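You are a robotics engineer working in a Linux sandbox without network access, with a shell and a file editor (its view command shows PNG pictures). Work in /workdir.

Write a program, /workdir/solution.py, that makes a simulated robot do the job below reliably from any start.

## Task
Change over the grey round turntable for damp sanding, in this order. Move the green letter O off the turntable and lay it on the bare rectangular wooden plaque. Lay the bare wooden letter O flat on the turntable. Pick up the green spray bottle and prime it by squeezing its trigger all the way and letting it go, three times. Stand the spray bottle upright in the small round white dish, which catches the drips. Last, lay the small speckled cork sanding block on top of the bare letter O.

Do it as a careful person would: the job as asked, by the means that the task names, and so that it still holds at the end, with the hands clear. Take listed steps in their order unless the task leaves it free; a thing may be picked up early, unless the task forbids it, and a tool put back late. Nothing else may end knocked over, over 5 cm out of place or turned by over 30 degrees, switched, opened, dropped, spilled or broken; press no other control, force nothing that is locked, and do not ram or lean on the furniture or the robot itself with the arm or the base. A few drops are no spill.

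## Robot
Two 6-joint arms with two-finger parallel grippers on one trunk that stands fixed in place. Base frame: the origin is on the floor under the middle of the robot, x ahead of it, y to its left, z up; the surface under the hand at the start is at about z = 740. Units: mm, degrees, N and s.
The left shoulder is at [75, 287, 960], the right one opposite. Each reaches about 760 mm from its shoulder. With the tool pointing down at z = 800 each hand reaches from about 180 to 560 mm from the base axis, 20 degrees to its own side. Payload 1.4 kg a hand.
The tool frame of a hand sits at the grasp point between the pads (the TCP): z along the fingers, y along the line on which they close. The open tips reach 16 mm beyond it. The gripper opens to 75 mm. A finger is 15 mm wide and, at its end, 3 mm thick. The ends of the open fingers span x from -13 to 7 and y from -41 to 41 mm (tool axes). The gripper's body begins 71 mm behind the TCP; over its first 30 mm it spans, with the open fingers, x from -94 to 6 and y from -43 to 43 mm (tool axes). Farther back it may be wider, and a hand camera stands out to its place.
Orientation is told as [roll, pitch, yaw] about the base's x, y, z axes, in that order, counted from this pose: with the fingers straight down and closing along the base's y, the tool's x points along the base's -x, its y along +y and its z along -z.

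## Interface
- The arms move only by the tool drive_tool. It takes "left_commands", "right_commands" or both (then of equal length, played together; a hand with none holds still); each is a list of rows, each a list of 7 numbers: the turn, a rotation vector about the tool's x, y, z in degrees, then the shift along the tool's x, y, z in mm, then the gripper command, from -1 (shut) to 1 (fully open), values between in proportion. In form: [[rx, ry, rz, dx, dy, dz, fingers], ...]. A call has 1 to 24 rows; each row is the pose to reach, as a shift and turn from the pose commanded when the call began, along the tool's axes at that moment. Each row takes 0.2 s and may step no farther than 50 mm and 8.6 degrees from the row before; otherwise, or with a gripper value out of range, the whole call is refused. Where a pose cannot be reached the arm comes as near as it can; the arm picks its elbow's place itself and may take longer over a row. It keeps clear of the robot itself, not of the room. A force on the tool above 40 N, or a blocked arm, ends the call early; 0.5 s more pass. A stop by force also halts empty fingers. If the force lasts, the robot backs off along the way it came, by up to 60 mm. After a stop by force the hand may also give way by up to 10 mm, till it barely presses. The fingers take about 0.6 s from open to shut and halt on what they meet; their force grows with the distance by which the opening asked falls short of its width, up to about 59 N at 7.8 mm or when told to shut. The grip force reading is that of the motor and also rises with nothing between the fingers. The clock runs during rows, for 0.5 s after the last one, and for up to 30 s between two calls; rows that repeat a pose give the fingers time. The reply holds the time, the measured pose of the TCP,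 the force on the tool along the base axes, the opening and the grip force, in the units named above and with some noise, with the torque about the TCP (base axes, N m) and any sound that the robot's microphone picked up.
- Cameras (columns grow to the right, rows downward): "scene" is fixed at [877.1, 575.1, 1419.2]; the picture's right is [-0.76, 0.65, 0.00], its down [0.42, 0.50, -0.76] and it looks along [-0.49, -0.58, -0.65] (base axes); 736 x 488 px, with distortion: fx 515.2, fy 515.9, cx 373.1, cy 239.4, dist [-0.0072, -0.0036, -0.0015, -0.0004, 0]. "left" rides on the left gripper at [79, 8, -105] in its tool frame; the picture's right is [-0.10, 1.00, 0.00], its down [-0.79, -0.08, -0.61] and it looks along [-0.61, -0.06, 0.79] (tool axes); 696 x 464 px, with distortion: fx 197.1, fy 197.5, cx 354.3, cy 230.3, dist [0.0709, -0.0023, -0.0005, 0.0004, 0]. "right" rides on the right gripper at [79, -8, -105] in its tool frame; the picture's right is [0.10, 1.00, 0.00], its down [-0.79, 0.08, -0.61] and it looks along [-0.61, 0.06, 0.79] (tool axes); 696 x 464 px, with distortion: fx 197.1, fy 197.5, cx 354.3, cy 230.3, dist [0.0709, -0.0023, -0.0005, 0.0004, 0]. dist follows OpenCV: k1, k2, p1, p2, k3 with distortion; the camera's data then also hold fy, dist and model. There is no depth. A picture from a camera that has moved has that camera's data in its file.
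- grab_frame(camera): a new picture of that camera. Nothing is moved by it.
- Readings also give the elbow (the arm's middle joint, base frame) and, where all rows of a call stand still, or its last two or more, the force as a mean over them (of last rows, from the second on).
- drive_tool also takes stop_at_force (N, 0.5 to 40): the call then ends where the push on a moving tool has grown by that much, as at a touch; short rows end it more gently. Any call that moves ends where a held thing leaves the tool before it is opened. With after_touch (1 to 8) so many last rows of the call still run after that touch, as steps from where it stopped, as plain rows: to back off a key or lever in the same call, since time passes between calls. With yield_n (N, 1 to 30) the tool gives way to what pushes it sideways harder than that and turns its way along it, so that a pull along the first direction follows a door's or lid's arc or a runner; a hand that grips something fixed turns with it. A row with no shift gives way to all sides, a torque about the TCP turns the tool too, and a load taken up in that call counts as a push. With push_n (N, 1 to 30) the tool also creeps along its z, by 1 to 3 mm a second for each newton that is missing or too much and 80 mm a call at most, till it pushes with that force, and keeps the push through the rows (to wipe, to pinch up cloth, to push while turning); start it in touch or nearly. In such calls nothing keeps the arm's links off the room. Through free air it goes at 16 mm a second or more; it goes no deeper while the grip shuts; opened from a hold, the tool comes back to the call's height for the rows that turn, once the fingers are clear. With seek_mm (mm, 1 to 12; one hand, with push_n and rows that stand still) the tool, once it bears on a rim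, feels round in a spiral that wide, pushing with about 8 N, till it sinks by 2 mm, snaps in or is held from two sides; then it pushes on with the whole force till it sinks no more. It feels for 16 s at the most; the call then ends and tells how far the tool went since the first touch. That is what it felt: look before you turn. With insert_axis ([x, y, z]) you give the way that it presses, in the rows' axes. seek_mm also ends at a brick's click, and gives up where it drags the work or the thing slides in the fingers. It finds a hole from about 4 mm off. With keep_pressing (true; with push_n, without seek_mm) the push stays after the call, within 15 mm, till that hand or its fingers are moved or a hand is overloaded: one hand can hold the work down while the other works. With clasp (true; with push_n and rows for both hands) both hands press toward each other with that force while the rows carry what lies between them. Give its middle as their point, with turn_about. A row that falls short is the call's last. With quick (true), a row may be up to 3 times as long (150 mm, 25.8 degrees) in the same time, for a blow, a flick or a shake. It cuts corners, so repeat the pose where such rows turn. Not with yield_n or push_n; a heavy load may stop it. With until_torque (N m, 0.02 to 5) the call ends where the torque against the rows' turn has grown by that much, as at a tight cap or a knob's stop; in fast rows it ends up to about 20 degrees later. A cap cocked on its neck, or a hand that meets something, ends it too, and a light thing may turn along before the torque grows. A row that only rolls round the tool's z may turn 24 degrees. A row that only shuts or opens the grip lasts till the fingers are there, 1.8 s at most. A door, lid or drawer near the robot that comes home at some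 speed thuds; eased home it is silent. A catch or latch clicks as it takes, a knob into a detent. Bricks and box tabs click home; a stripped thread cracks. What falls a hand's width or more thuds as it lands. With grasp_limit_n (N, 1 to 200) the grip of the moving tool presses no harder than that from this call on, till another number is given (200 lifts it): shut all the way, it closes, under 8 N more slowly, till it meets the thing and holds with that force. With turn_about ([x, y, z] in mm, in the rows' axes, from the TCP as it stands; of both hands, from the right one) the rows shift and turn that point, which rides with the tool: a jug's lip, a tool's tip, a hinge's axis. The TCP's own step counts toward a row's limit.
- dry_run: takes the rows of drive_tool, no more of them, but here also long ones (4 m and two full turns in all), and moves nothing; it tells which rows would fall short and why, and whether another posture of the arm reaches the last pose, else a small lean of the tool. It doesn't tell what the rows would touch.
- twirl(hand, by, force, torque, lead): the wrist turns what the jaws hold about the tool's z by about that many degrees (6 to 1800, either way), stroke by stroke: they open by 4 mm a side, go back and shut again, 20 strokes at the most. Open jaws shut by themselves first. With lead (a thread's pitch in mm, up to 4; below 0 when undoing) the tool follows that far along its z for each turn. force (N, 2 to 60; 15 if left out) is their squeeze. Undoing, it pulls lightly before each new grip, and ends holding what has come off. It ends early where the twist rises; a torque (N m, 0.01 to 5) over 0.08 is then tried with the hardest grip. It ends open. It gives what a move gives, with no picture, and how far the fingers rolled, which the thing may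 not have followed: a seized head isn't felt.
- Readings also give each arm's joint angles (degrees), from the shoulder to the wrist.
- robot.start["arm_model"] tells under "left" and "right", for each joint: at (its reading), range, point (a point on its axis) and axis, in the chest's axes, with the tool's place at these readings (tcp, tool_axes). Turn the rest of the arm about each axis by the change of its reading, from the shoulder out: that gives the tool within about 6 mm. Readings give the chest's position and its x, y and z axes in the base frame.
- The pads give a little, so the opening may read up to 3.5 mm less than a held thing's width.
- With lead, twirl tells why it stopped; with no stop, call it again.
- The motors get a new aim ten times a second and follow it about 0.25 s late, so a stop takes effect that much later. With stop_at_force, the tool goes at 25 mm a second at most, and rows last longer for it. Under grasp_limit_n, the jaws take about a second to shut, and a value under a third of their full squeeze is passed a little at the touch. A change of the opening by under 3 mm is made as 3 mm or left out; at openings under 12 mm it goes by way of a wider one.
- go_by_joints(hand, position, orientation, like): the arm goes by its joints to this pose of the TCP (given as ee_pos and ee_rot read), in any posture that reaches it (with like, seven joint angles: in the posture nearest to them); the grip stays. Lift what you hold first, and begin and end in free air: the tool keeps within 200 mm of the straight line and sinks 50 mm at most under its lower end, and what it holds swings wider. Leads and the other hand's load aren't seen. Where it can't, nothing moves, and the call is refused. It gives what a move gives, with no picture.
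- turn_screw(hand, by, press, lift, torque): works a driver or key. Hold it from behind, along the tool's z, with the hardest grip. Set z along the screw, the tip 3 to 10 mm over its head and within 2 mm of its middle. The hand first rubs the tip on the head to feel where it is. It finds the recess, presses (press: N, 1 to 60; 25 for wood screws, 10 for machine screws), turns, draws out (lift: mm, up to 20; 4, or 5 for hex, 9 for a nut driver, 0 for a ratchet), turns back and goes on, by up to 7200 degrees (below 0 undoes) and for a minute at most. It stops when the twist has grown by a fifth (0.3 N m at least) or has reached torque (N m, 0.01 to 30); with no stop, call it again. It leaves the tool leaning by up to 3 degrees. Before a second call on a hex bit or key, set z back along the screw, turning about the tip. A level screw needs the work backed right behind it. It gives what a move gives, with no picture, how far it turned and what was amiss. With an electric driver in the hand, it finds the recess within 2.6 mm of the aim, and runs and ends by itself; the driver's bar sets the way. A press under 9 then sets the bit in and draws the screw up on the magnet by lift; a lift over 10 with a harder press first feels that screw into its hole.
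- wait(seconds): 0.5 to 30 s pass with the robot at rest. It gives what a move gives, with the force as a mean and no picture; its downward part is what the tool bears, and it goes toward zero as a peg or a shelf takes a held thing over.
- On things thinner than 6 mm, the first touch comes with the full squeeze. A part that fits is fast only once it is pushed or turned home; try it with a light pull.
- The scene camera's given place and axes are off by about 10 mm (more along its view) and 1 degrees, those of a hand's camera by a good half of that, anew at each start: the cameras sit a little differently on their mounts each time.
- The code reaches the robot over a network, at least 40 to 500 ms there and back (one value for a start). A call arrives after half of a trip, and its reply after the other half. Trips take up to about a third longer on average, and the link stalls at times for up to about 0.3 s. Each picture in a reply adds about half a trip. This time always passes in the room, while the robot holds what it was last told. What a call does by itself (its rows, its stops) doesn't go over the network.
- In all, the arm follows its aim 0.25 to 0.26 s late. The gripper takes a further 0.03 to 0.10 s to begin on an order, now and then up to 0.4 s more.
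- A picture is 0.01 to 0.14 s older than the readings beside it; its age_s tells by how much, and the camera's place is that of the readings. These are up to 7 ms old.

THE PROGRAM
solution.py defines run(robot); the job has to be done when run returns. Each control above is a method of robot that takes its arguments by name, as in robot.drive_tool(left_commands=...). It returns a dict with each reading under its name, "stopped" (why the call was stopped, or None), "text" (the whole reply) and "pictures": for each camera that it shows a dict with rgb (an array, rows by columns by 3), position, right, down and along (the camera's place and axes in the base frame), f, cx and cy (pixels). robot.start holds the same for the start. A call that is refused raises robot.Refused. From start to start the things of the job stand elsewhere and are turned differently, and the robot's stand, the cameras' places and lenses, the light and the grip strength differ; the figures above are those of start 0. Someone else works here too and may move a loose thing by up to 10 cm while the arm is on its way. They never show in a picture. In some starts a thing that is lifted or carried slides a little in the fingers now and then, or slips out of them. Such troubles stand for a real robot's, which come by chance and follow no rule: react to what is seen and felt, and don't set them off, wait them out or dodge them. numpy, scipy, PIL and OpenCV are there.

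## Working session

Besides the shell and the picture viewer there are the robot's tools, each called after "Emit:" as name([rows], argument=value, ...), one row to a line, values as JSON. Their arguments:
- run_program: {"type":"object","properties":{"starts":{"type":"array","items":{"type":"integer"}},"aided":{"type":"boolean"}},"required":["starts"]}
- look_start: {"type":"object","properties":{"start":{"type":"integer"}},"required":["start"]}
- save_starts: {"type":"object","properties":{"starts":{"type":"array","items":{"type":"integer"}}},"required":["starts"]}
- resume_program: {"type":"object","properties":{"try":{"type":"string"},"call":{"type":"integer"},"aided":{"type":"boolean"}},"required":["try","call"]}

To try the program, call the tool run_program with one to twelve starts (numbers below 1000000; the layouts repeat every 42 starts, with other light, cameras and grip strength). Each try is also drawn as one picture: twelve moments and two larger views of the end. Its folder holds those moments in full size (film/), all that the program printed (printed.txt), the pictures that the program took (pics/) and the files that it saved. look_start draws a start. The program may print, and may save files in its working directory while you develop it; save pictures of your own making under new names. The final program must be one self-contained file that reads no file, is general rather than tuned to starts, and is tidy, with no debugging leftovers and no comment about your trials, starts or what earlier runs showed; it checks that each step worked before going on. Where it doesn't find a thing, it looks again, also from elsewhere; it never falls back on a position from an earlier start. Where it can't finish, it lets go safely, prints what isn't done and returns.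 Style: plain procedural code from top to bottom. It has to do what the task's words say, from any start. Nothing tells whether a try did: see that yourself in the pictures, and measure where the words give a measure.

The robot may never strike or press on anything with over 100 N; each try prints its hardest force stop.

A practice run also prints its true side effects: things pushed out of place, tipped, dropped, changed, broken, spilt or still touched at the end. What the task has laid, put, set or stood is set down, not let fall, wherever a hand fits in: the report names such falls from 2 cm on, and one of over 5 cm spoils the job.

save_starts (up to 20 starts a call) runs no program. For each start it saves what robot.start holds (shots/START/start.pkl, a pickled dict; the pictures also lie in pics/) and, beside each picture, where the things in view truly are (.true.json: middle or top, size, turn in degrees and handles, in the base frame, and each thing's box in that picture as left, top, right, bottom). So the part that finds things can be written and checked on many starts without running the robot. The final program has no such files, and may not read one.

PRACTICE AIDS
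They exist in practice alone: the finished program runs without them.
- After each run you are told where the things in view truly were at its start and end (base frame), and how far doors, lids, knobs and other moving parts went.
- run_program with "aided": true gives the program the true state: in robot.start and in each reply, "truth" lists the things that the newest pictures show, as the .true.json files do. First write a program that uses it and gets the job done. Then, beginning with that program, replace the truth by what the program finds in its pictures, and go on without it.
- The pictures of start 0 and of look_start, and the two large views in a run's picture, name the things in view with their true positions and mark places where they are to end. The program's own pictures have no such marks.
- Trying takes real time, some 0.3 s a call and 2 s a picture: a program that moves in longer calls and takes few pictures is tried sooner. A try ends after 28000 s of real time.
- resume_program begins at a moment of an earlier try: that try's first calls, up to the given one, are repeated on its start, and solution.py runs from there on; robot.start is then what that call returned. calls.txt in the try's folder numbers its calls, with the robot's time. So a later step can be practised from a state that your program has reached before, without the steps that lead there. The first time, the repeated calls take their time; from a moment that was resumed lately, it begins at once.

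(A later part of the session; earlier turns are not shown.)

```bash
cd /workdir && ls -la . src dev && cat src/a_geometry.py
```

```text
.:
total 44
drwxr-xr-x  8 agent agent 4096 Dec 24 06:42 .
drwxr-xr-x 22 root  root  4096 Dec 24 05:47 ..
drwxr-xr-x  2 agent agent 4096 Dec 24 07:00 dev
drwxr-xr-x  2 agent agent 4096 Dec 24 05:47 pics
drwxr-xr-x 10 agent agent 4096 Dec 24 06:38 runs
drwxr-xr-x 48 agent agent 4096 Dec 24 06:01 shots
-rw-r--r--  1 agent agent 5693 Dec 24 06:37 solution.py
drwxr-xr-x  2 agent agent 4096 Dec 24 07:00 src
drwxr-xr-x  3 agent agent 4096 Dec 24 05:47 start0
-rw-r--r--  1 agent agent  968 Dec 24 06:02 tab.py

dev:
total 7828
drwxr-xr-x 2 agent agent    4096 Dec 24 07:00 .
drwxr-xr-x 8 agent agent    4096 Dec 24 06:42 ..
-rw-r--r-- 1 agent agent    1184 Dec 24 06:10 cam0.py
-rw-r--r-- 1 agent agent  110437 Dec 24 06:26 errdata.pkl
-rw-r--r-- 1 agent agent    1725 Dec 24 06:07 explore1.py
-rw-r--r-- 1 agent agent    2452 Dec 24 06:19 explore2.py
-rw-r--r-- 1 agent agent    2646 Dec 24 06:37 explore3.py
-rw-r--r-- 1 agent agent    1405 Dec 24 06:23 fitlog.py
-rw-r--r-- 1 agent agent    3047 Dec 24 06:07 kin0.py
-rw-r--r-- 1 agent agent    1828 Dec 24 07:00 load.py
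-rw-r--r-- 1 agent agent     574 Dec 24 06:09 mont.py
-rw-r--r-- 1 agent agent 7756127 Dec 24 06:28 mounts.pkl
-rw-r--r-- 1 agent agent    3202 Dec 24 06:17 plan0.py
-rw-r--r-- 1 agent agent   60056 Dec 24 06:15 scenecams.pkl
-rw-r--r-- 1 agent agent    2207 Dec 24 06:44 t1.py
-rw-r--r-- 1 agent agent    2065 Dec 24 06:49 t2.py
-rw-r--r-- 1 agent agent    1020 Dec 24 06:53 t3.py
-rw-r--r-- 1 agent agent    1702 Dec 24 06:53 t4.py
-rw-r--r-- 1 agent agent    2757 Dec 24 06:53 t5.py
-rw-r--r-- 1 agent agent    2315 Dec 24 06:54 t6.py
-rw-r--r-- 1 agent agent     866 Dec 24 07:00 t7.py
-rw-r--r-- 1 agent agent    8854 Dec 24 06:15 vis0.py

src:
total 60
drwxr-xr-x 2 agent agent  4096 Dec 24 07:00 .
drwxr-xr-x 8 agent agent  4096 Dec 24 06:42 ..
-rw-r--r-- 1 agent agent 11916 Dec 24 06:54 a_geometry.py
-rw-r--r-- 1 agent agent  5256 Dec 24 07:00 b_belief.py
-rw-r--r-- 1 agent agent 18628 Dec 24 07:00 c_vision.py
-rw-r--r-- 1 agent agent 11184 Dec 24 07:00 d_plan.py
"""Changes the turntable over for damp sanding.

The shapes of the things are fitted to the edges in the pictures. One Kalman filter holds their
places together with the errors of the cameras and of the arms' readings. Every grasp, set-down and
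path is chosen by reach and clearance, and every step is checked by touch and by sight.
Lengths are in mm, angles in degrees, poses are 4 x 4 matrices in the base frame.
"""
import cv2
import numpy as np
from numpy.linalg import inv, norm
from scipy.spatial.transform import Rotation

TABLE = 740.0
SIDE = {"left": 1.0, "right": -1.0}
OTHER = {"left": "right", "right": "left"}
UP = np.array([0.0, 0.0, 1.0])
DOWN = np.diag([-1.0, 1.0, -1.0])


# ---------------------------------------------------------------- poses

def pose(position, rotation=np.eye(3)):
    position = np.asarray(position, float)
    T = np.zeros(np.broadcast_shapes(position.shape[:-1], rotation.shape[:-2]) + (4, 4))
    T[..., :3, :3], T[..., :3, 3], T[..., 3, 3] = rotation, position, 1
    return T


def turn(axes, angles):
    return Rotation.from_euler(axes, angles, degrees=True).as_matrix()


def twist(x):
    """The pose of a shift and a rotation vector."""
    return pose(x[..., :3], Rotation.from_rotvec(x[..., 3:], degrees=True).as_matrix())


def untwist(T):
    return np.concatenate([T[..., :3, 3], Rotation.from_matrix(T[..., :3, :3]).as_rotvec(degrees=True)], -1)


def apply(T, points):
    return points @ np.swapaxes(T[..., :3, :3], -1, -2) + T[..., None, :3, 3]


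def apart(A, B):
    """Distance and angle between two poses."""
    x = untwist(inv(A) @ B)
    return norm(x[..., :3], axis=-1), norm(x[..., 3:], axis=-1)


def raised(T, height):
    return pose(height * UP) @ T


def pointing(position, heading, tilt, roll=0):
    """A tool pose whose fingers lean from straight down towards a heading."""
    return pose(position, turn("ZY", [heading, -tilt]) @ DOWN @ turn("z", roll))


def ramp(value, zero, one):
    return np.clip((value - zero) / (one - zero), 0, 1)


# ---------------------------------------------------------------- shapes
# A shape is a list of parts. A part is a stack of rounded rectangles, each given as
# (z, x from, x to, y from, y to, corner radius), with a colour and perhaps a hole through it.

def slab(bottom, top, half_x, half_y, radius):
    return [(z, -half_x, half_x, -half_y, half_y, radius) for z in (bottom, top)]


def turned(profile, x=0):
    return [(z, x - r, x + r, -r, r, r) for z, r in profile]


def skin(rows, step):
    """Rings of points on the side of a stack, with their normals."""
    z = np.linspace(rows[0, 0], rows[-1, 0], max(2, int((rows[-1, 0] - rows[0, 0]) / step) + 1))
    x0, x1, y0, y1, r = (np.interp(z, rows[:, 0], rows[:, k])[:, None] for k in range(1, 6))
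    half = (x1 - x0) / 2 - r, (y1 - y0) / 2 - r
    corners = np.array([(1, 1), (-1, 1), (-1, -1), (1, -1), (1, 1)])
    ring = []
    for k in range(4):
        ring += [(*corners[k], k + t) for t in np.linspace(0, 1, 2 + int(1.57 * r.max() / step))]
        ring += [(*(corners[k] * (1 - t) + corners[k + 1] * t), k + 1)
                 for t in np.linspace(0, 1, 1 + int(2 * half[k % 2].max() / step))[1:-1]]
    u, v, quarter = np.array(ring).T
    cos, sin = np.cos(quarter * np.pi / 2), np.sin(quarter * np.pi / 2)
    x, y = (x0 + x1) / 2 + u * half[0] + r * cos, (y0 + y1) / 2 + v * half[1] + r * sin
    normals = np.stack(np.broadcast_arrays(cos, sin, -np.gradient(x * cos + y * sin, z, axis=0)), -1)
    return np.stack(np.broadcast_arrays(x, y, z[:, None]), -1), normals / norm(normals, axis=-1, keepdims=True)


def part(rows, colour=None, hole=None, step=4):
    rows = np.array(rows, float)
    hole = None if hole is None else np.array(hole, float)
    skins = [skin(rows, step)] if colour else []
    if hole is not None:
        points, normals = skin(hole, step)
        skins.append((points, -normals))
    return {"rows": rows, "hole": hole, "colour": colour, "skins": skins,
            "low": rows[:, [1, 3, 0]].min(0), "high": rows[:, [2, 4, 0]].max(0)}


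def side_distance(rows, points):
    x0, x1, y0, y1, r = (np.interp(points[..., 2], rows[:, 0], rows[:, k]) for k in range(1, 6))
    a = np.abs(points[..., 0] - (x0 + x1) / 2) - (x1 - x0) / 2 + r
    b = np.abs(points[..., 1] - (y0 + y1) / 2) - (y1 - y0) / 2 + r
    return corner_distance(a, b) - r


def corner_distance(a, b):
    return np.hypot(np.maximum(a, 0), np.maximum(b, 0)) + np.minimum(np.maximum(a, b), 0)


def part_distance(piece, points):
    """How far points lie outside a part; negative inside it."""
    side = side_distance(piece["rows"], points)
    if piece["hole"] is not None:
        side = np.maximum(side, -side_distance(piece["hole"], points))
    return corner_distance(side, np.maximum(piece["low"][2] - points[..., 2], points[..., 2] - piece["high"][2]))


def distance(solids, points, most=60.0):
    """The distance of points from the nearest of some (shape, pose) pairs, up to a limit."""
    flat = points.reshape(-1, 3)
    x, y, z = np.ascontiguousarray(flat.T)
    nearest = np.full(len(flat), most)
    for shape, T in solids:
        for piece in SHAPES[shape]:
            middle = apply(T, (piece["low"] + piece["high"])[None] / 2)[0]
            half = np.abs(T[:3, :3]) @ (piece["high"] - piece["low"]) / 2 + most
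            near = np.flatnonzero(np.abs(z - middle[2]) < half[2])
            near = near[np.abs(y[near] - middle[1]) < half[1]]
            near = near[np.abs(x[near] - middle[0]) < half[0]]
            local = (flat[near] - T[:3, 3]) @ T[:3, :3]
            nearest[near] = np.minimum(nearest[near], part_distance(piece, local))
    return nearest.reshape(points.shape[:-1])


def hidden(solids, points, eye):
    """Which points cannot be seen from an eye."""
    blocked = np.zeros(len(points), bool)
    for shape, T in solids:
        start = (points - T[:3, 3]) @ T[:3, :3]
        ray = (eye - points) @ T[:3, :3] + 1e-6
        length = norm(ray, axis=1)
        for piece in SHAPES[shape]:
            a, b = (piece["low"] - start) / ray, (piece["high"] - start) / ray
            enter = np.maximum(np.minimum(a, b).max(1), 1.5 / length)
            leave = np.minimum(np.maximum(a, b).min(1), 1)
            k = np.flatnonzero((enter < leave) & ~blocked)
            t = np.linspace(enter[k], leave[k], 16)[1:-1, :, None]
            blocked[k] = part_distance(piece, start[k] + t * ray[k]).min(0) < -0.4
    return blocked


def cloud(shape, step):
    """Points spread over a shape's sides."""
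    points = np.concatenate([skin(piece["rows"], step)[0].reshape(-1, 3) for piece in SHAPES[shape]])
    return points[np.unique(np.round(points / step * 1.5), axis=0, return_index=True)[1]]


def letter(colour):
    return [part(slab(0, 31, 55, 75, 45.5), colour, hole=slab(0, 31, 19, 39.5, 18))]


FINGER = [(z, x, 6, inner, outer, 0.1) for z, x, inner, outer in
          [(-63, -83, 4, 24), (-52, -70, 4, 24), (-43, -60, 3.8, 20), (-28, -44, 2.2, 13.7), (-14, -30, 1.1, 7.8),
           (-2, -20.3, 0.5, 5.6), (8, -10.5, 0.1, 3.9), (14, 2.7, 0.1, 2.1)]]
MIRRORED = [(z, x0, x1, -y1, -y0, r) for z, x0, x1, y0, y1, r in FINGER]
SHAPES = {
    "turntable": [part(turned([(49, 110), (58, 110)]), "bright"), part(turned([(0, 76), (49, 76)]))],
    "green O": letter("mint"),
    "bottle": [
        part([(z, -a, a, -b, b, r) for z, a, b, r in
              [(0, 37, 22, 18), (5, 40.5, 25.5, 22), (74, 40.5, 25.5, 22), (82, 38.5, 24.5, 21), (100, 30, 21, 19),
               (130, 14.5, 13.5, 13.5), (138, 12.7, 12.7, 12.7), (161, 12.7, 12.7, 12.7)]], "green"),
        part(turned([(161, 15.7), (181, 15.7)]), "orange"),
        part(turned([(181, 10), (192, 10)]), "orange"),
        part([(181, 30, 39, -13, 13, 3), (191, 15, 38, -13, 13, 3), (193, -10, 37.5, -13, 13, 3),
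              (203, -45, 35.5, -13, 13, 3), (212, -45, 33, -13, 13, 3), (221, -45, 25, -13, 13, 3),
              (224, -45, -20, -12, 12, 3)], "white"),
        part([(205, -58, -45, -8, 8, 1), (221, -58, -45, -8, 8, 1)], "orange"),
        part([(154, -45, -39, -5, 5, 1), (175, -47.3, -39.5, -5.5, 5.5, 1), (200, -40, -31, -5.5, 5.5, 1)], "orange")],
    "bare O": letter("tan"),
    "dish": [part(turned([(0, 34), (8, 40), (18, 43), (24, 50), (27, 52)]), "white")],
    "plaque": [part(slab(0, 18, 85, 55, 18), "tan")],
    "block": [part(slab(0, 30, 55, 31, 4), "tan")],
    "finger": [part(FINGER[:3]), part(FINGER[2:], "dark", step=2)],
    "thumb": [part(MIRRORED[:3]), part(MIRRORED[2:], "dark", step=2)],
    "palm": [part([(z, -95, 6, -46, 46, 2) for z in (-102, -63)]), part(turned([(-200, 29), (-102, 29)], -44))],
    "camera": [part([(z, -20, 80, -8, 8, 2) for z in (-135, -119)]),
               part([(-141, 84, 88, -19, 19, 1), (-127, 73, 104, -19, 19, 1), (-110, 89, 93, -19, 19, 1)])],
    "upper arm": [part(turned([(-35, 40), (295, 40)]))],
    "forearm": [part(turned([(-30, 45), (280, 45)]))],
    "wrist": [part(turned([(-20, 45), (105, 45)]))],
    "shoulder": [part(turned([(-100, 50), (0, 50)]))],
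    "stand": [part([(z, -80, 160, -430, 430, 1) for z in (800, 860)]), part(turned([(860, 30), (1500, 30)], -20)),
              part(turned([(0, 70), (800, 70)]))],
}
THINGS = ["turntable", "green O", "bottle", "bare O", "dish", "plaque", "block"]
TOPS = {"turntable": 58, "green O": 31, "bare O": 31, "dish": 10, "plaque": 18, "block": 30}


# ---------------------------------------------------------------- the arms

UPPER_ARM, FOREARM, FOREARM_BEND = 264.0, np.hypot(60, 245), np.arctan2(60, 245)
JOINT_LOW = np.array([-148.0, -88, 2, -88, 2, -118])
JOINT_HIGH = np.array([173.0, 118, 175, 88, 178, 118])


def arm_axes(heading):
    """The level directions along and across an arm that is swung to a heading (radians)."""
    cos, sin = np.cos(heading), np.sin(heading)
    return np.stack([cos, sin, 0 * cos], -1), np.stack([-sin, cos, 0 * cos], -1)


def forward(hand, angles):
    """The tool pose, and the points of shoulder, elbow and both wrist joints."""
    q = np.radians(np.moveaxis(angles, -1, 0))[..., None]
    side = SIDE[hand]
    along, across = arm_axes(-side * q[0, ..., 0])
    pitch = q[1] + q[2] + q[3]
    upper, fore, link, normal = (np.sin(a) * along + np.cos(a) * UP for a in
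                                 (q[1], q[1] + q[2] - FOREARM_BEND, pitch, pitch + np.pi / 2))
    joints = np.cumsum([[60, 300 * side, 960] + 20 * along, UPPER_ARM * upper, FOREARM * fore, 74 * link], 0)
    z = np.sin(q[4]) * link - side * np.cos(q[4]) * across
    x = np.cos(q[5]) * normal - side * np.sin(q[5]) * np.cross(z, normal)
    return pose(joints[3] + 166.3 * z + 44 * x, np.stack([x, np.cross(z, x), z], -1)), np.moveaxis(joints, 0, -2)


def backward(hand, T):
    """The joint angles for a tool pose, and how many mm the arm could stretch farther."""
    side = SIDE[hand]
    x, z = T[..., :3, 0], T[..., :3, 2]
    wrist = T[..., :3, 3] - 166.3 * z - 44 * x - [60, 300 * side, 960]
    heading = np.arctan2(wrist[..., 1], wrist[..., 0])
    along, across = arm_axes(heading)
    pitch = (np.arctan2((z * along).sum(-1), z[..., 2]) + np.pi / 2) % (2 * np.pi) - np.pi / 2
    normal = np.cos(pitch)[..., None] * along - np.sin(pitch)[..., None] * UP
    yaw = np.arccos(np.clip(-side * (z * across).sum(-1), -1, 1))
    roll = np.arctan2(-side * (x * np.cross(z, normal)).sum(-1), (x * normal).sum(-1))
    out = np.hypot(wrist[..., 0], wrist[..., 1]) - 20 - 74 * np.sin(pitch)
    high = wrist[..., 2] - 74 * np.cos(pitch)
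    span = np.hypot(out, high)
    bend = np.arccos(np.clip((span ** 2 - UPPER_ARM ** 2 - FOREARM ** 2) / (2 * UPPER_ARM * FOREARM), -1, 1))
    shoulder = np.arctan2(out, high) - np.arctan2(FOREARM * np.sin(bend), UPPER_ARM + FOREARM * np.cos(bend))
    elbow = bend + FOREARM_BEND
    angles = np.stack([-side * heading, shoulder, elbow, pitch - shoulder - elbow, yaw, roll], -1)
    return np.degrees(angles), UPPER_ARM + FOREARM - span
```

```bash
cd /workdir && cat src/b_belief.py
```

```text
# ---------------------------------------------------------------- what is believed
# The filter's state: the twist of the scene camera; for each arm the offsets of its six joints,
# the shift of its base and the twist of its camera; and a twist for each thing.

SLOT = {"scene": slice(0, 6), "left": slice(6, 21), "right": slice(21, 36)}
SLOT.update({name: slice(36 + 6 * k, 42 + 6 * k) for k, name in enumerate(THINGS)})
STATES = 36 + 6 * len(THINGS)
SCENE_DOUBT = [8, 8, 15, 0.9, 0.9, 0.9]
ARM_DOUBT = [0.4, 0.4, 0.7, 3.5, 1.2, 2, 6, 4, 3, 4, 4, 6, 0.5, 0.5, 0.5]
ARM_DRIFT = [0.03, 0.05, 0.05, 0.15, 0.1, 0.15, 0.3, 0.3, 0.3, 0, 0, 0, 0, 0, 0]
RESTING = [10, 10, 0.5, 0.3, 0.3, 8]
NEWLY_FOUND = [30, 30, 0.5, 0.3, 0.3, 20]
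REST_DRIFT = [0.4, 0.4, 0, 0, 0, 0.3]
GRIPPED = [5, 2, 5, 3, 5, 3]
GRIP_DRIFT = [1, 0.3, 1, 0.5, 1.5, 0.5]


def first_belief():
    """Nothing found yet. A wrist that reads wrongly in pitch still has its fingertips near their reading."""
    spread = np.diag(np.r_[SCENE_DOUBT, ARM_DOUBT, ARM_DOUBT, np.ones(STATES - 36)])
    for hand in SIDE:
        first = SLOT[hand].start
        spread[first + 6, first + 3] = 240 * np.radians(ARM_DOUBT[3])
    return {"error": np.zeros(STATES), "cov": spread @ spread.T, "place": {}, "holder": {}}


def with_thing(belief, name, place, doubt, holder=None):
    """The belief with a thing put anew: on its own, or in the tool frame of the hand that holds it."""
    cov, slot = belief["cov"].copy(), SLOT[name]
    cov[slot], cov[:, slot] = 0, 0
    cov[slot, slot] = np.diag(np.square(doubt))
    return {"error": belief["error"], "cov": cov, "place": {**belief["place"], name: place},
            "holder": {**belief["holder"], name: holder}}


def without(belief, name):
    return {**belief, **{key: {k: v for k, v in belief[key].items() if k != name} for key in ("place", "holder")}}


def nudged(belief, step):
    """The belief moved by one step of the state, or by many side by side."""
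    places = {}
    for name, T in belief["place"].items():
        pivot = np.zeros(3) if belief["holder"][name] else T[:3, 3]
        places[name] = pose(pivot) @ twist(step[..., SLOT[name]]) @ pose(-pivot) @ T
    return {**belief, "error": belief["error"] + step, "place": places}


def true_arm(belief, hand, angles):
    """Where the tool and the joints truly are at these joint readings."""
    error = belief["error"][..., SLOT[hand]]
    T, joints = forward(hand, angles + error[..., :6])
    return pose(error[..., 6:9]) @ T, joints + error[..., None, 6:9]


def readings_for(belief, hand, T):
    """The joint readings that put the tool truly at a pose, and the margin to the arm's limits."""
    error = belief["error"][SLOT[hand]]
    angles, stretch = backward(hand, pose(-error[6:9]) @ T)
    angles = angles - error[:6]
    return angles, np.minimum(stretch, np.minimum(angles - JOINT_LOW, JOINT_HIGH - angles).min(-1))


def tool_pose(world, hand, belief=None):
    return true_arm(belief or world["belief"], hand, world["angles"][hand])[0]


def thing_pose(world, name, belief=None):
    belief = belief or world["belief"]
    holder = belief["holder"][name]
    return tool_pose(world, holder, belief) @ belief["place"][name] if holder else belief["place"][name]


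def camera_pose(world, view, belief):
    camera = view["camera"]
    mount = twist(belief["error"][..., SLOT[camera]][..., -6:])
    if camera == "scene":
        return view["pose"] @ mount
    return tool_pose(world, camera, belief) @ world["mount"][camera] @ mount


def held(world, hand):
    return next((name for name, holder in world["belief"]["holder"].items() if holder == hand), None)


def finger_solids(T, width):
    return [("finger", T @ pose([0, width / 2, 0])), ("thumb", T @ pose([0, -width / 2, 0]))]


def arm_solids(belief, hand, angles, width):
    """One arm as (shape, pose) pairs, its camera last."""
    T, joints = true_arm(belief, hand, angles)
    solids = [("shoulder", pose(joints[0]))]
    for shape, a, b in zip(("upper arm", "forearm", "wrist"), joints, joints[1:]):
        solids.append((shape, pose(a, Rotation.align_vectors(b - a, UP)[0].as_matrix())))
    return solids + finger_solids(T, width) + [("palm", T), ("camera", T)]


def all_solids(world, belief, camera):
    """Everything known that can stand in a camera's way."""
    solids = [("stand", np.eye(4))] + [(name, thing_pose(world, name, belief)) for name in belief["place"]]
    for hand in SIDE:
        arm = arm_solids(belief, hand, world["angles"][hand], world["width"][hand])
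        solids += arm[:-1] if hand == camera else arm
    return solids


def ground(belief, name, points):
    """The height at which a thing would rest with its middle over each point."""
    height = np.full(points.shape[:-1], TABLE)
    for other in CARRIERS.get(name, ()):
        if other in belief["place"] and not belief["holder"][other]:
            T = belief["place"][other]
            over = side_distance(SHAPES[other][0]["rows"][-1:], apply(inv(T), points)) < 0
            height = np.where(over, np.maximum(height, T[2, 3] + TOPS[other]), height)
    return height


CARRIERS = {"green O": ["turntable", "plaque"], "bare O": ["turntable"], "bottle": ["dish"],
            "block": ["turntable", "bare O"]}
```

```bash
cd /workdir && cat src/c_vision.py
```

```text
# ---------------------------------------------------------------- pictures

def colour_maps(image):
    """How well each pixel suits each of the colours that the shapes name, from 0 to 1."""
    hue, rich, value = cv2.split(cv2.cvtColor(image, cv2.COLOR_RGB2HSV))
    glare = ramp(value, 0.8, 0.95)
    warm = ramp(hue, 14, 20) * ramp(hue - 14 * glare, 56, 48)
    maps = {"tan": warm * ramp(rich, 0.15, 0.25) * ramp(value, 0.15, 0.27),
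            "orange": warm * ramp(rich, 0.45, 0.6) * ramp(value, 0.2, 0.3),
            "mint": ramp(hue, 105, 125) * ramp(hue, 190, 175) * ramp(rich, 0.1, 0.2) * ramp(value, 0.14, 0.25),
            "green": ramp(hue, 90, 105) * ramp(hue, 160, 150) * ramp(rich, 0.3, 0.45) * ramp(value, 0.08, 0.14)}
    maps = {colour: np.maximum(suits, 0.4 * glare * ramp(rich, 0.45, 0.3)) for colour, suits in maps.items()}
    return {**maps, "white": ramp(rich, 0.3, 0.2) * ramp(value, 0.3, 0.6), "bright": ramp(value, 0.22, 0.45),
            "dark": ramp(value, 0.55, 0.4) * ramp(rich * value, 0.12, 0.07)}


def prepare(camera, picture):
    image = cv2.GaussianBlur(np.float32(picture["rgb"]) / 255, (0, 0), 0.6)
    axes = np.array([picture["right"], picture["down"], picture["along"]], float).T
    return {"camera": camera, "image": image, "colours": colour_maps(image),
            "pose": pose(picture["position"], Rotation.from_matrix(axes).as_matrix()),
            "focal": np.array([picture["f"], picture.get("fy", picture["f"])]),
            "centre": np.array([picture["cx"], picture["cy"]]), "lens": picture.get("dist", np.zeros(5))}


def project(view, points):
    """The pixels of points given in the camera's frame."""
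    x, y = (np.clip(points[..., k] / np.maximum(points[..., 2], 1), -3, 3) for k in (0, 1))
    k1, k2, p1, p2, k3 = view["lens"]
    r = x * x + y * y
    gain = 1 + r * (k1 + r * (k2 + r * k3))
    bent = [x * gain + 2 * p1 * x * y + p2 * (r + 2 * x * x), y * gain + p1 * (r + 2 * y * y) + 2 * p2 * x * y]
    return np.stack(bent, -1) * view["focal"] + view["centre"]


def in_frame(view, pixels):
    return ((pixels > 3) & (pixels < np.array(view["image"].shape[1::-1]) - 4)).all(-1)


def sample(image, pixels):
    return cv2.remap(image, np.float32(pixels), None, cv2.INTER_LINEAR, borderMode=cv2.BORDER_REPLICATE)


def sample_colours(view, colours, pixels):
    """For each row of pixels, how well they suit that row's colour."""
    values = np.zeros(pixels.shape[:2], np.float32)
    for colour in set(colours):
        values[colours == colour] = sample(view["colours"][colour], pixels[colours == colour])
    return values


def outline(shape, eye):
    """The edges that a shape shows to an eye: points, outward normals, whether it is a crease, colour."""
    found = []
    for piece in SHAPES[shape]:
        for points, normals in piece["skins"]:
            facing = (normals * (eye - points)).sum(-1)
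            both = np.concatenate([points, normals, facing[..., None]], -1)
            for a, b in ((both, np.roll(both, 1, 1)), (both[:-1], both[1:])):
                flips = a[..., 6] * b[..., 6] < 0
                a, b = a[flips], b[flips]
                rim = a + (b - a) * a[:, 6:] / (a[:, 6:] - b[:, 6:])
                found.append((rim[:, :3], rim[:, 3:6], np.zeros(len(rim), bool), np.full(len(rim), piece["colour"])))
            for ring, up in ((0, -1), (-1, 1)):
                lid, side = up * (eye[2] - points[ring, :, 2]), facing[ring]
                crease, shown = (lid > 0) & (side > 0), (lid > 0) | (side > 0)
                out = np.abs(lid)[:, None] * normals[ring] + np.outer(np.where(crease, -side, abs(side)), up * UP)
                found.append((points[ring][shown], out[shown], crease[shown], np.full(shown.sum(), piece["colour"])))
    points, normals, crease, colour = (np.concatenate(column) for column in zip(*found))
    return points, normals / norm(normals, axis=1, keepdims=True), crease, colour


def expected_edges(world, belief, view, names):
    """The visible edges of some shapes in a picture, and how their pixels change with the state."""
    nearby = nudged(belief, np.vstack([np.zeros(STATES), 0.01 * np.eye(STATES)]))
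    cameras = camera_pose(world, view, nearby)
    poses = {name: thing_pose(world, name, nearby) for name in names if name in belief["place"]}
    if view["camera"] in SIDE:
        fingers = finger_solids(tool_pose(world, view["camera"], nearby), world["width"][view["camera"]])
        poses.update({name: T for name, T in fingers if name in names})
    solids = all_solids(world, belief, view["camera"])
    columns = []
    for name, T in poses.items():
        seen_as = inv(cameras) @ T
        points, normals, crease, colour = outline(name, inv(seen_as[0])[:3, 3])
        keep = in_frame(view, project(view, apply(seen_as[0], points))) & ~(crease & (colour == "dark"))
        keep[keep] = ~hidden(solids, apply(T[0], points[keep]), cameras[0, :3, 3])
        if keep.sum() < 15:
            continue
        spots = apply(seen_as, points[keep])
        pixels = project(view, spots)
        away = norm(spots[0], axis=1)
        along = project(view, spots[0] + np.cross(spots[0] / away[:, None], normals[keep] @ seen_as[0, :3, :3].T))
        across = (along - pixels[0])[:, ::-1] * [1, -1]
        scale = norm(across, axis=1) + 1e-9
        columns.append((np.full(keep.sum(), name), pixels[0], across / scale[:, None], crease[keep], colour[keep],
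                        np.moveaxis(pixels[1:] - pixels[0], 0, -1) / 0.01, view["focal"][0] / spots[0, :, 2],
                        np.full(keep.sum(), keep.mean())))
    keys = "name", "pixel", "normal", "crease", "colour", "slope", "scale", "share"
    return dict(zip(keys, map(np.concatenate, zip(*columns))))


def match_edges(view, edges, pixels, reach):
    """Along each edge's normal, the offset of the best edge in the picture and how good that is."""
    steps = np.arange(-np.ceil(reach) - 3.5, np.ceil(reach) + 3.6, 0.5)
    line = pixels[:, None] + steps[:, None] * edges["normal"][:, None]
    shades, suits = sample(view["image"], line), sample_colours(view, edges["colour"], line)
    jump = norm(shades[:, 7:-5] - shades[:, 5:-7], axis=-1)
    contrast = jump / (jump + 0.02 + 0.03 * norm(shades[:, 6:-6], axis=-1))
    inner = (suits[:, :-12] + suits[:, 2:-10] + suits[:, 3:-9]) / 3
    outer = (suits[:, 12:] + suits[:, 10:-2] + suits[:, 9:-3]) / 3
    quality = contrast * (0.15 + 0.85 * inner) * np.where(edges["crease"][:, None], 0.6 * outer, 1 - 0.5 * outer)
    quality = quality[:, 1:-1] * (jump[:, 1:-1] >= jump[:, 2:]) * (jump[:, 1:-1] >= jump[:, :-2])
    steps, rows = steps[7:-7], np.arange(len(pixels))
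    best = (quality * np.exp(-0.5 * (steps / reach) ** 2)).argmax(1)
    a, b, c = (jump[rows, best + k] for k in range(3))
    return steps[best] + 0.5 * np.clip(0.5 * (a - c) / np.minimum(a - 2 * b + c, -1e-6), -0.5, 0.5), quality[rows, best]


def rim_merit(view, colours, inner, outer):
    """For many tries side by side, how well pixels just inside and outside an outline suit it."""
    jump = norm(sample(view["image"], inner) - sample(view["image"], outer), axis=-1)
    inside, outside = sample_colours(view, colours, inner), sample_colours(view, colours, outer)
    return (jump / (jump + 0.12) * (0.1 + 0.9 * inside) * (1 - 0.6 * outside) * in_frame(view, inner)).mean(0)


def rough_step(view, edges, cov):
    """Where the belief is vague, a step of the state that brings the outlines onto their colours."""
    rng = np.random.default_rng(0)
    rim = np.flatnonzero(~edges["crease"])
    rim = rim[::1 + len(rim) // 400]
    root = np.linalg.cholesky(cov + 1e-9 * np.eye(STATES))
    _, size, ways = np.linalg.svd(edges["slope"][rim].reshape(-1, STATES) @ root, full_matrices=False)
    ways = root @ ways[size > 1.5 * np.sqrt(len(rim))].T
    if not ways.size:
        return np.zeros(STATES)
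    moves = edges["slope"][rim] @ ways
    middle, spread = np.zeros(ways.shape[1]), np.full(ways.shape[1], 1.4)
    for gap in (8, 6, 4, 3, 2.5):
        tries = middle + spread * rng.standard_normal((400, len(middle)))
        pixels = edges["pixel"][rim, None] + np.swapaxes(moves @ tries.T, 1, 2)
        aside = gap * edges["normal"][rim, None]
        merit = rim_merit(view, edges["colour"][rim], pixels - aside, pixels + aside) - 0.002 * (tries ** 2).sum(1)
        best = tries[np.argsort(-merit)[:20]]
        middle, spread = best.mean(0), 1.2 * best.std(0)
    return ways @ middle


def fit(world, belief, view, names, rough=True):
    """The belief updated by the edges of some shapes, and for each the quality and the visible share."""
    known = inv(belief["cov"])
    step, information, marks = np.zeros(STATES), known, {}
    for reaches in ((), (8, 5, 4), (3, 2, 2))[not rough:]:
        edges = expected_edges(world, nudged(belief, step), view, names)
        if not edges:
            return belief, {}
        if not reaches:
            step = rough_step(view, edges, belief["cov"])
            continue
        slope = np.einsum("nk,nks->ns", edges["normal"], edges["slope"])
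        _, owner, counts = np.unique(edges["name"], return_inverse=True, return_counts=True)
        trust = 20 / np.maximum(counts, 80)[owner] / (0.3 ** 2 + (0.6 * edges["scale"]) ** 2)
        slack = np.maximum(1, 0.8 * edges["scale"])
        origin = step
        for reach in reaches:
            offset, quality = match_edges(view, edges, edges["pixel"] + edges["slope"] @ (step - origin), reach + 1)
            wanted = offset + slope @ step
            for _ in range(3):
                miss = (wanted - slope @ step) / slack
                weight = trust * quality / (1 + (miss / (0.35 * reach)) ** 2)
                information = known + slope.T @ (weight[:, None] * slope)
                step = np.linalg.solve(information, slope.T @ (weight * wanted))
        agrees = quality * ramp(np.abs(wanted - slope @ step) / slack, 1.6, 0.6)
        for name in set(edges["name"]):
            own = edges["name"] == name
            marks[name] = agrees[own].sum() / np.where(edges["crease"][own], 0.6, 1).sum(), edges["share"][own][0]
    return {**nudged(belief, step), "cov": inv(information)}, marks


# ---------------------------------------------------------------- finding things

CELL, TILE = 5.0, 12
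FIELD = pose([-120, -840, 0])[:3, 3] + CELL * np.moveaxis(np.mgrid[:18 * TILE, :28 * TILE, :1][..., 0], 0, -1)
LYING = [pose([0, 0, 25.5], turn("x", side)) @ pose([0, 0, -90]) for side in (90, -90)]
RESTS = {name: [pose([0, 0, 0], turn("z", heading)) for heading in headings] for name, headings in
         {"turntable": [0], "dish": [0], "bottle": range(0, 360, 30),
          **dict.fromkeys(["green O", "bare O", "plaque", "block"], range(0, 180, 12))}.items()}
FALLEN = [pose([0, 0, 0], turn("z", heading)) @ T for T in LYING for heading in range(0, 360, 12)]
SURE = {"turntable": 0.38, "green O": 0.42, "bottle": 0.33, "bare O": 0.47, "dish": 0.46, "plaque": 0.48, "block": 0.48}
COARSEST = 4.0  # mm a pixel, beyond which a picture is not searched


def candidates(world, belief, view, name, rests, near):
    """The poses, tile by tile over the table, at which a thing's outline suits the picture best."""
    camera = camera_pose(world, view, belief)
    spots = FIELD + ground(belief, name, FIELD)[..., None] * UP
    body = SHAPES[name][0]
    middle = spots + apply(rests[0], (body["low"] + body["high"])[None] / 2)[0, 2] * UP
    pixels = project(view, apply(inv(camera), middle))
    suits = cv2.blur(sample(view["colours"][body["colour"]], pixels) * in_frame(view, pixels), (13, 13))
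    others = [(other, T) for other, T in belief["place"].items() if not belief["holder"][other]]
    allowed = (suits > 0.25) & (distance(others, spots + 25 * UP) > 8)
    allowed &= norm(spots - camera[:3, 3], axis=-1) < COARSEST * view["focal"][0]
    if near is not None:
        allowed &= norm(FIELD[..., :2] - near[:2], axis=-1) < 170
    tiles = np.c_[np.argwhere(allowed) // TILE, spots[allowed][:, 2]]
    found = []
    for tile in np.unique(tiles, axis=0):
        places = spots[allowed][(tiles == tile).all(1)]
        for rest in rests:
            points, normals, crease, colour = outline(name, apply(inv(rest), camera[None, :3, 3] - places.mean(0))[0])
            rim = np.flatnonzero(~crease)
            rim = rim[::1 + len(rim) // 80]
            inner, outer = (project(view, apply(inv(camera), apply(rest, points[rim] + side * normals[rim])[:, None] + places))
                            for side in (-4, 4))
            merit = rim_merit(view, colour[rim], inner, outer)
            found.append((merit.max(), pose(places[merit.argmax()]) @ rest))
    chosen = []
    for merit, T in sorted(found, key=lambda item: -item[0])[:60]:
        if all(np.max(np.divide(apart(T, other), (15, 20))) > 1 for other in chosen):
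            chosen.append(T)
    return chosen[:7]


def face_quality(world, belief, view, name):
    """Tells the plaque and the block from letters of the same wood colour: a plain and a speckled top."""
    if name not in ("plaque", "block"):
        return 1
    body, camera = SHAPES[name][0], camera_pose(world, view, belief)
    points = (FIELD[:37, :37] - FIELD[18, 18]).reshape(-1, 3) + body["high"][2] * UP
    points = apply(thing_pose(world, name, belief), points[side_distance(body["rows"], points) < -6])
    pixels = project(view, apply(inv(camera), points))
    pixels = pixels[in_frame(view, pixels) & ~hidden(all_solids(world, belief, view["camera"]), points, camera[:3, 3])]
    if len(pixels) < 20:
        return 0.8
    blur = max(1.2, 2.5 * view["focal"][0] / norm(camera[:3, 3] - points.mean(0)))
    sharp, smooth = (sample(image, pixels[None])[0] for image in (view["image"], cv2.GaussianBlur(view["image"], (0, 0), blur)))
    usual = np.median(smooth, 0)
    even = np.mean(norm(smooth - usual, axis=1) < 0.15 * norm(usual))
    speckle = np.median(np.abs(sharp - smooth).mean(1)) / smooth.mean()
    return (0.3 + 0.7 * ramp(even, 0.4, 0.85)) * (0.65 + 0.35 * ramp(speckle, 0.004, 0.011) if name == "block" else 1)


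def try_place(world, belief, view, name, T, doubt, rough=False):
    """A thing fitted to a picture from a guess: how good the fit is, and its place."""
    trial, marks = fit(world, with_thing(belief, name, T, doubt, belief["holder"].get(name)), view, [name], rough)
    quality, share = marks.get(name, (0, 0))
    return quality * ramp(share, 0, 0.35) * face_quality(world, trial, view, name), trial["place"][name]


def search(world, belief, view, name, anywhere):
    """The best fit of a thing where it is believed to be, else around there or all over the table."""
    found = [(0, None)]
    place = belief["place"].get(name)
    if belief["holder"].get(name):
        for sag in (0, -12, 12, -25, 25):
            found.append(try_place(world, belief, view, name, pose([0, 0, 0], turn("y", sag)) @ place, GRIPPED, True))
            if found[-1][0] > SURE[name] + 0.1:
                break
        return max(found, key=lambda item: item[0])
    if place is not None:
        found.append(try_place(world, belief, view, name, place, RESTING, True))
    near = None if anywhere or place is None else place[:3, 3]
    for rests in [RESTS[name]] + [FALLEN] * (name == "bottle" and name in world["touched"]):
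        if max(quality for quality, _ in found) < SURE[name] + 0.12:
            for T in candidates(world, without(belief, name), view, name, rests, near):
                found.append(try_place(world, belief, view, name, T, RESTING))
    return max(found, key=lambda item: item[0])


def study(world, view, wanted=(), anywhere=False):
    """Updates the belief by a picture, finds anew what has moved, and returns the things recognised."""
    camera, belief = view["camera"], world["belief"]
    drift = np.zeros(STATES)
    if camera in SIDE:
        world["angles"][camera] = backward(camera, view["pose"] @ inv(world["mount"][camera]))[0]
    for hand in SIDE:
        drift[SLOT[hand]] = np.multiply(ARM_DRIFT, min(1, 0.2 + np.abs(world["angles"][hand] - world["last angles"][hand]).max() / 25))
        world["last angles"][hand] = world["angles"][hand]
    for name, holder in belief["holder"].items():
        drift[SLOT[name]] = GRIP_DRIFT if holder else REST_DRIFT
    belief = {**belief, "cov": belief["cov"] + np.diag(drift ** 2)}
    fitted, marks = fit(world, belief, view, [*belief["place"], "finger", "thumb"])
    good = [name for name, (quality, _) in marks.items() if quality > 0.75 * SURE.get(name, 0.25)]
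    belief = fitted if len(good) == len(marks) else fit(world, belief, view, good)[0]
    seen = []
    for name in THINGS:
        quality, share = marks.get(name, (0, 0))
        quality *= ramp(share, 0, 0.35) * (face_quality(world, fitted, view, name) if share else 0)
        if name in wanted or (share > 0.6 and quality < SURE[name]):
            better, place = search(world, belief, view, name, anywhere and name in wanted)
            if better > max(SURE[name], quality + 0.08):
                holder = belief["holder"].get(name)
                belief = with_thing(belief, name, place, GRIPPED if holder else NEWLY_FOUND, holder)
                belief = fit(world, belief, view, [name], rough=False)[0]
                quality, world["witnesses"][name] = better, set()
        if quality > 0.8 * SURE[name]:
            seen.append(name)
        if quality > SURE[name]:
            world["witnesses"][name].add(camera)
    world["belief"] = belief
    return seen


def carve(world, view):
    """Strikes from the map of other things' places whatever this picture shows as bare table."""
    belief, camera = world["belief"], camera_pose(world, view, world["belief"])
    points = FIELD + (TABLE + 16) * UP
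    pixels = project(view, apply(inv(camera), points))
    free = in_frame(view, pixels) & (sample(view["colours"]["dark"], pixels) > 0.5) & world["clutter"]
    free &= norm(points - camera[:3, 3], axis=-1) < COARSEST * view["focal"][0]
    free[free] = ~hidden(all_solids(world, belief, view["camera"]), points[free], camera[:3, 3])
    world["clutter"] &= ~free


def chart_clutter(world):
    """Turns that map, less the job's own things, into distances."""
    clutter = world["clutter"].copy()
    for name, T in world["belief"]["place"].items():
        clutter &= side_distance(SHAPES[name][0]["rows"], apply(inv(T), FIELD + (T[2, 3] + 27) * UP)) > 9
    clutter = cv2.morphologyEx(np.uint8(clutter), cv2.MORPH_OPEN, np.ones((3, 3)))
    world["clutter gap"] = CELL * (cv2.distanceTransform(1 - clutter, cv2.DIST_L2, 5) - cv2.distanceTransform(clutter, cv2.DIST_L2, 5) - 0.5)
```

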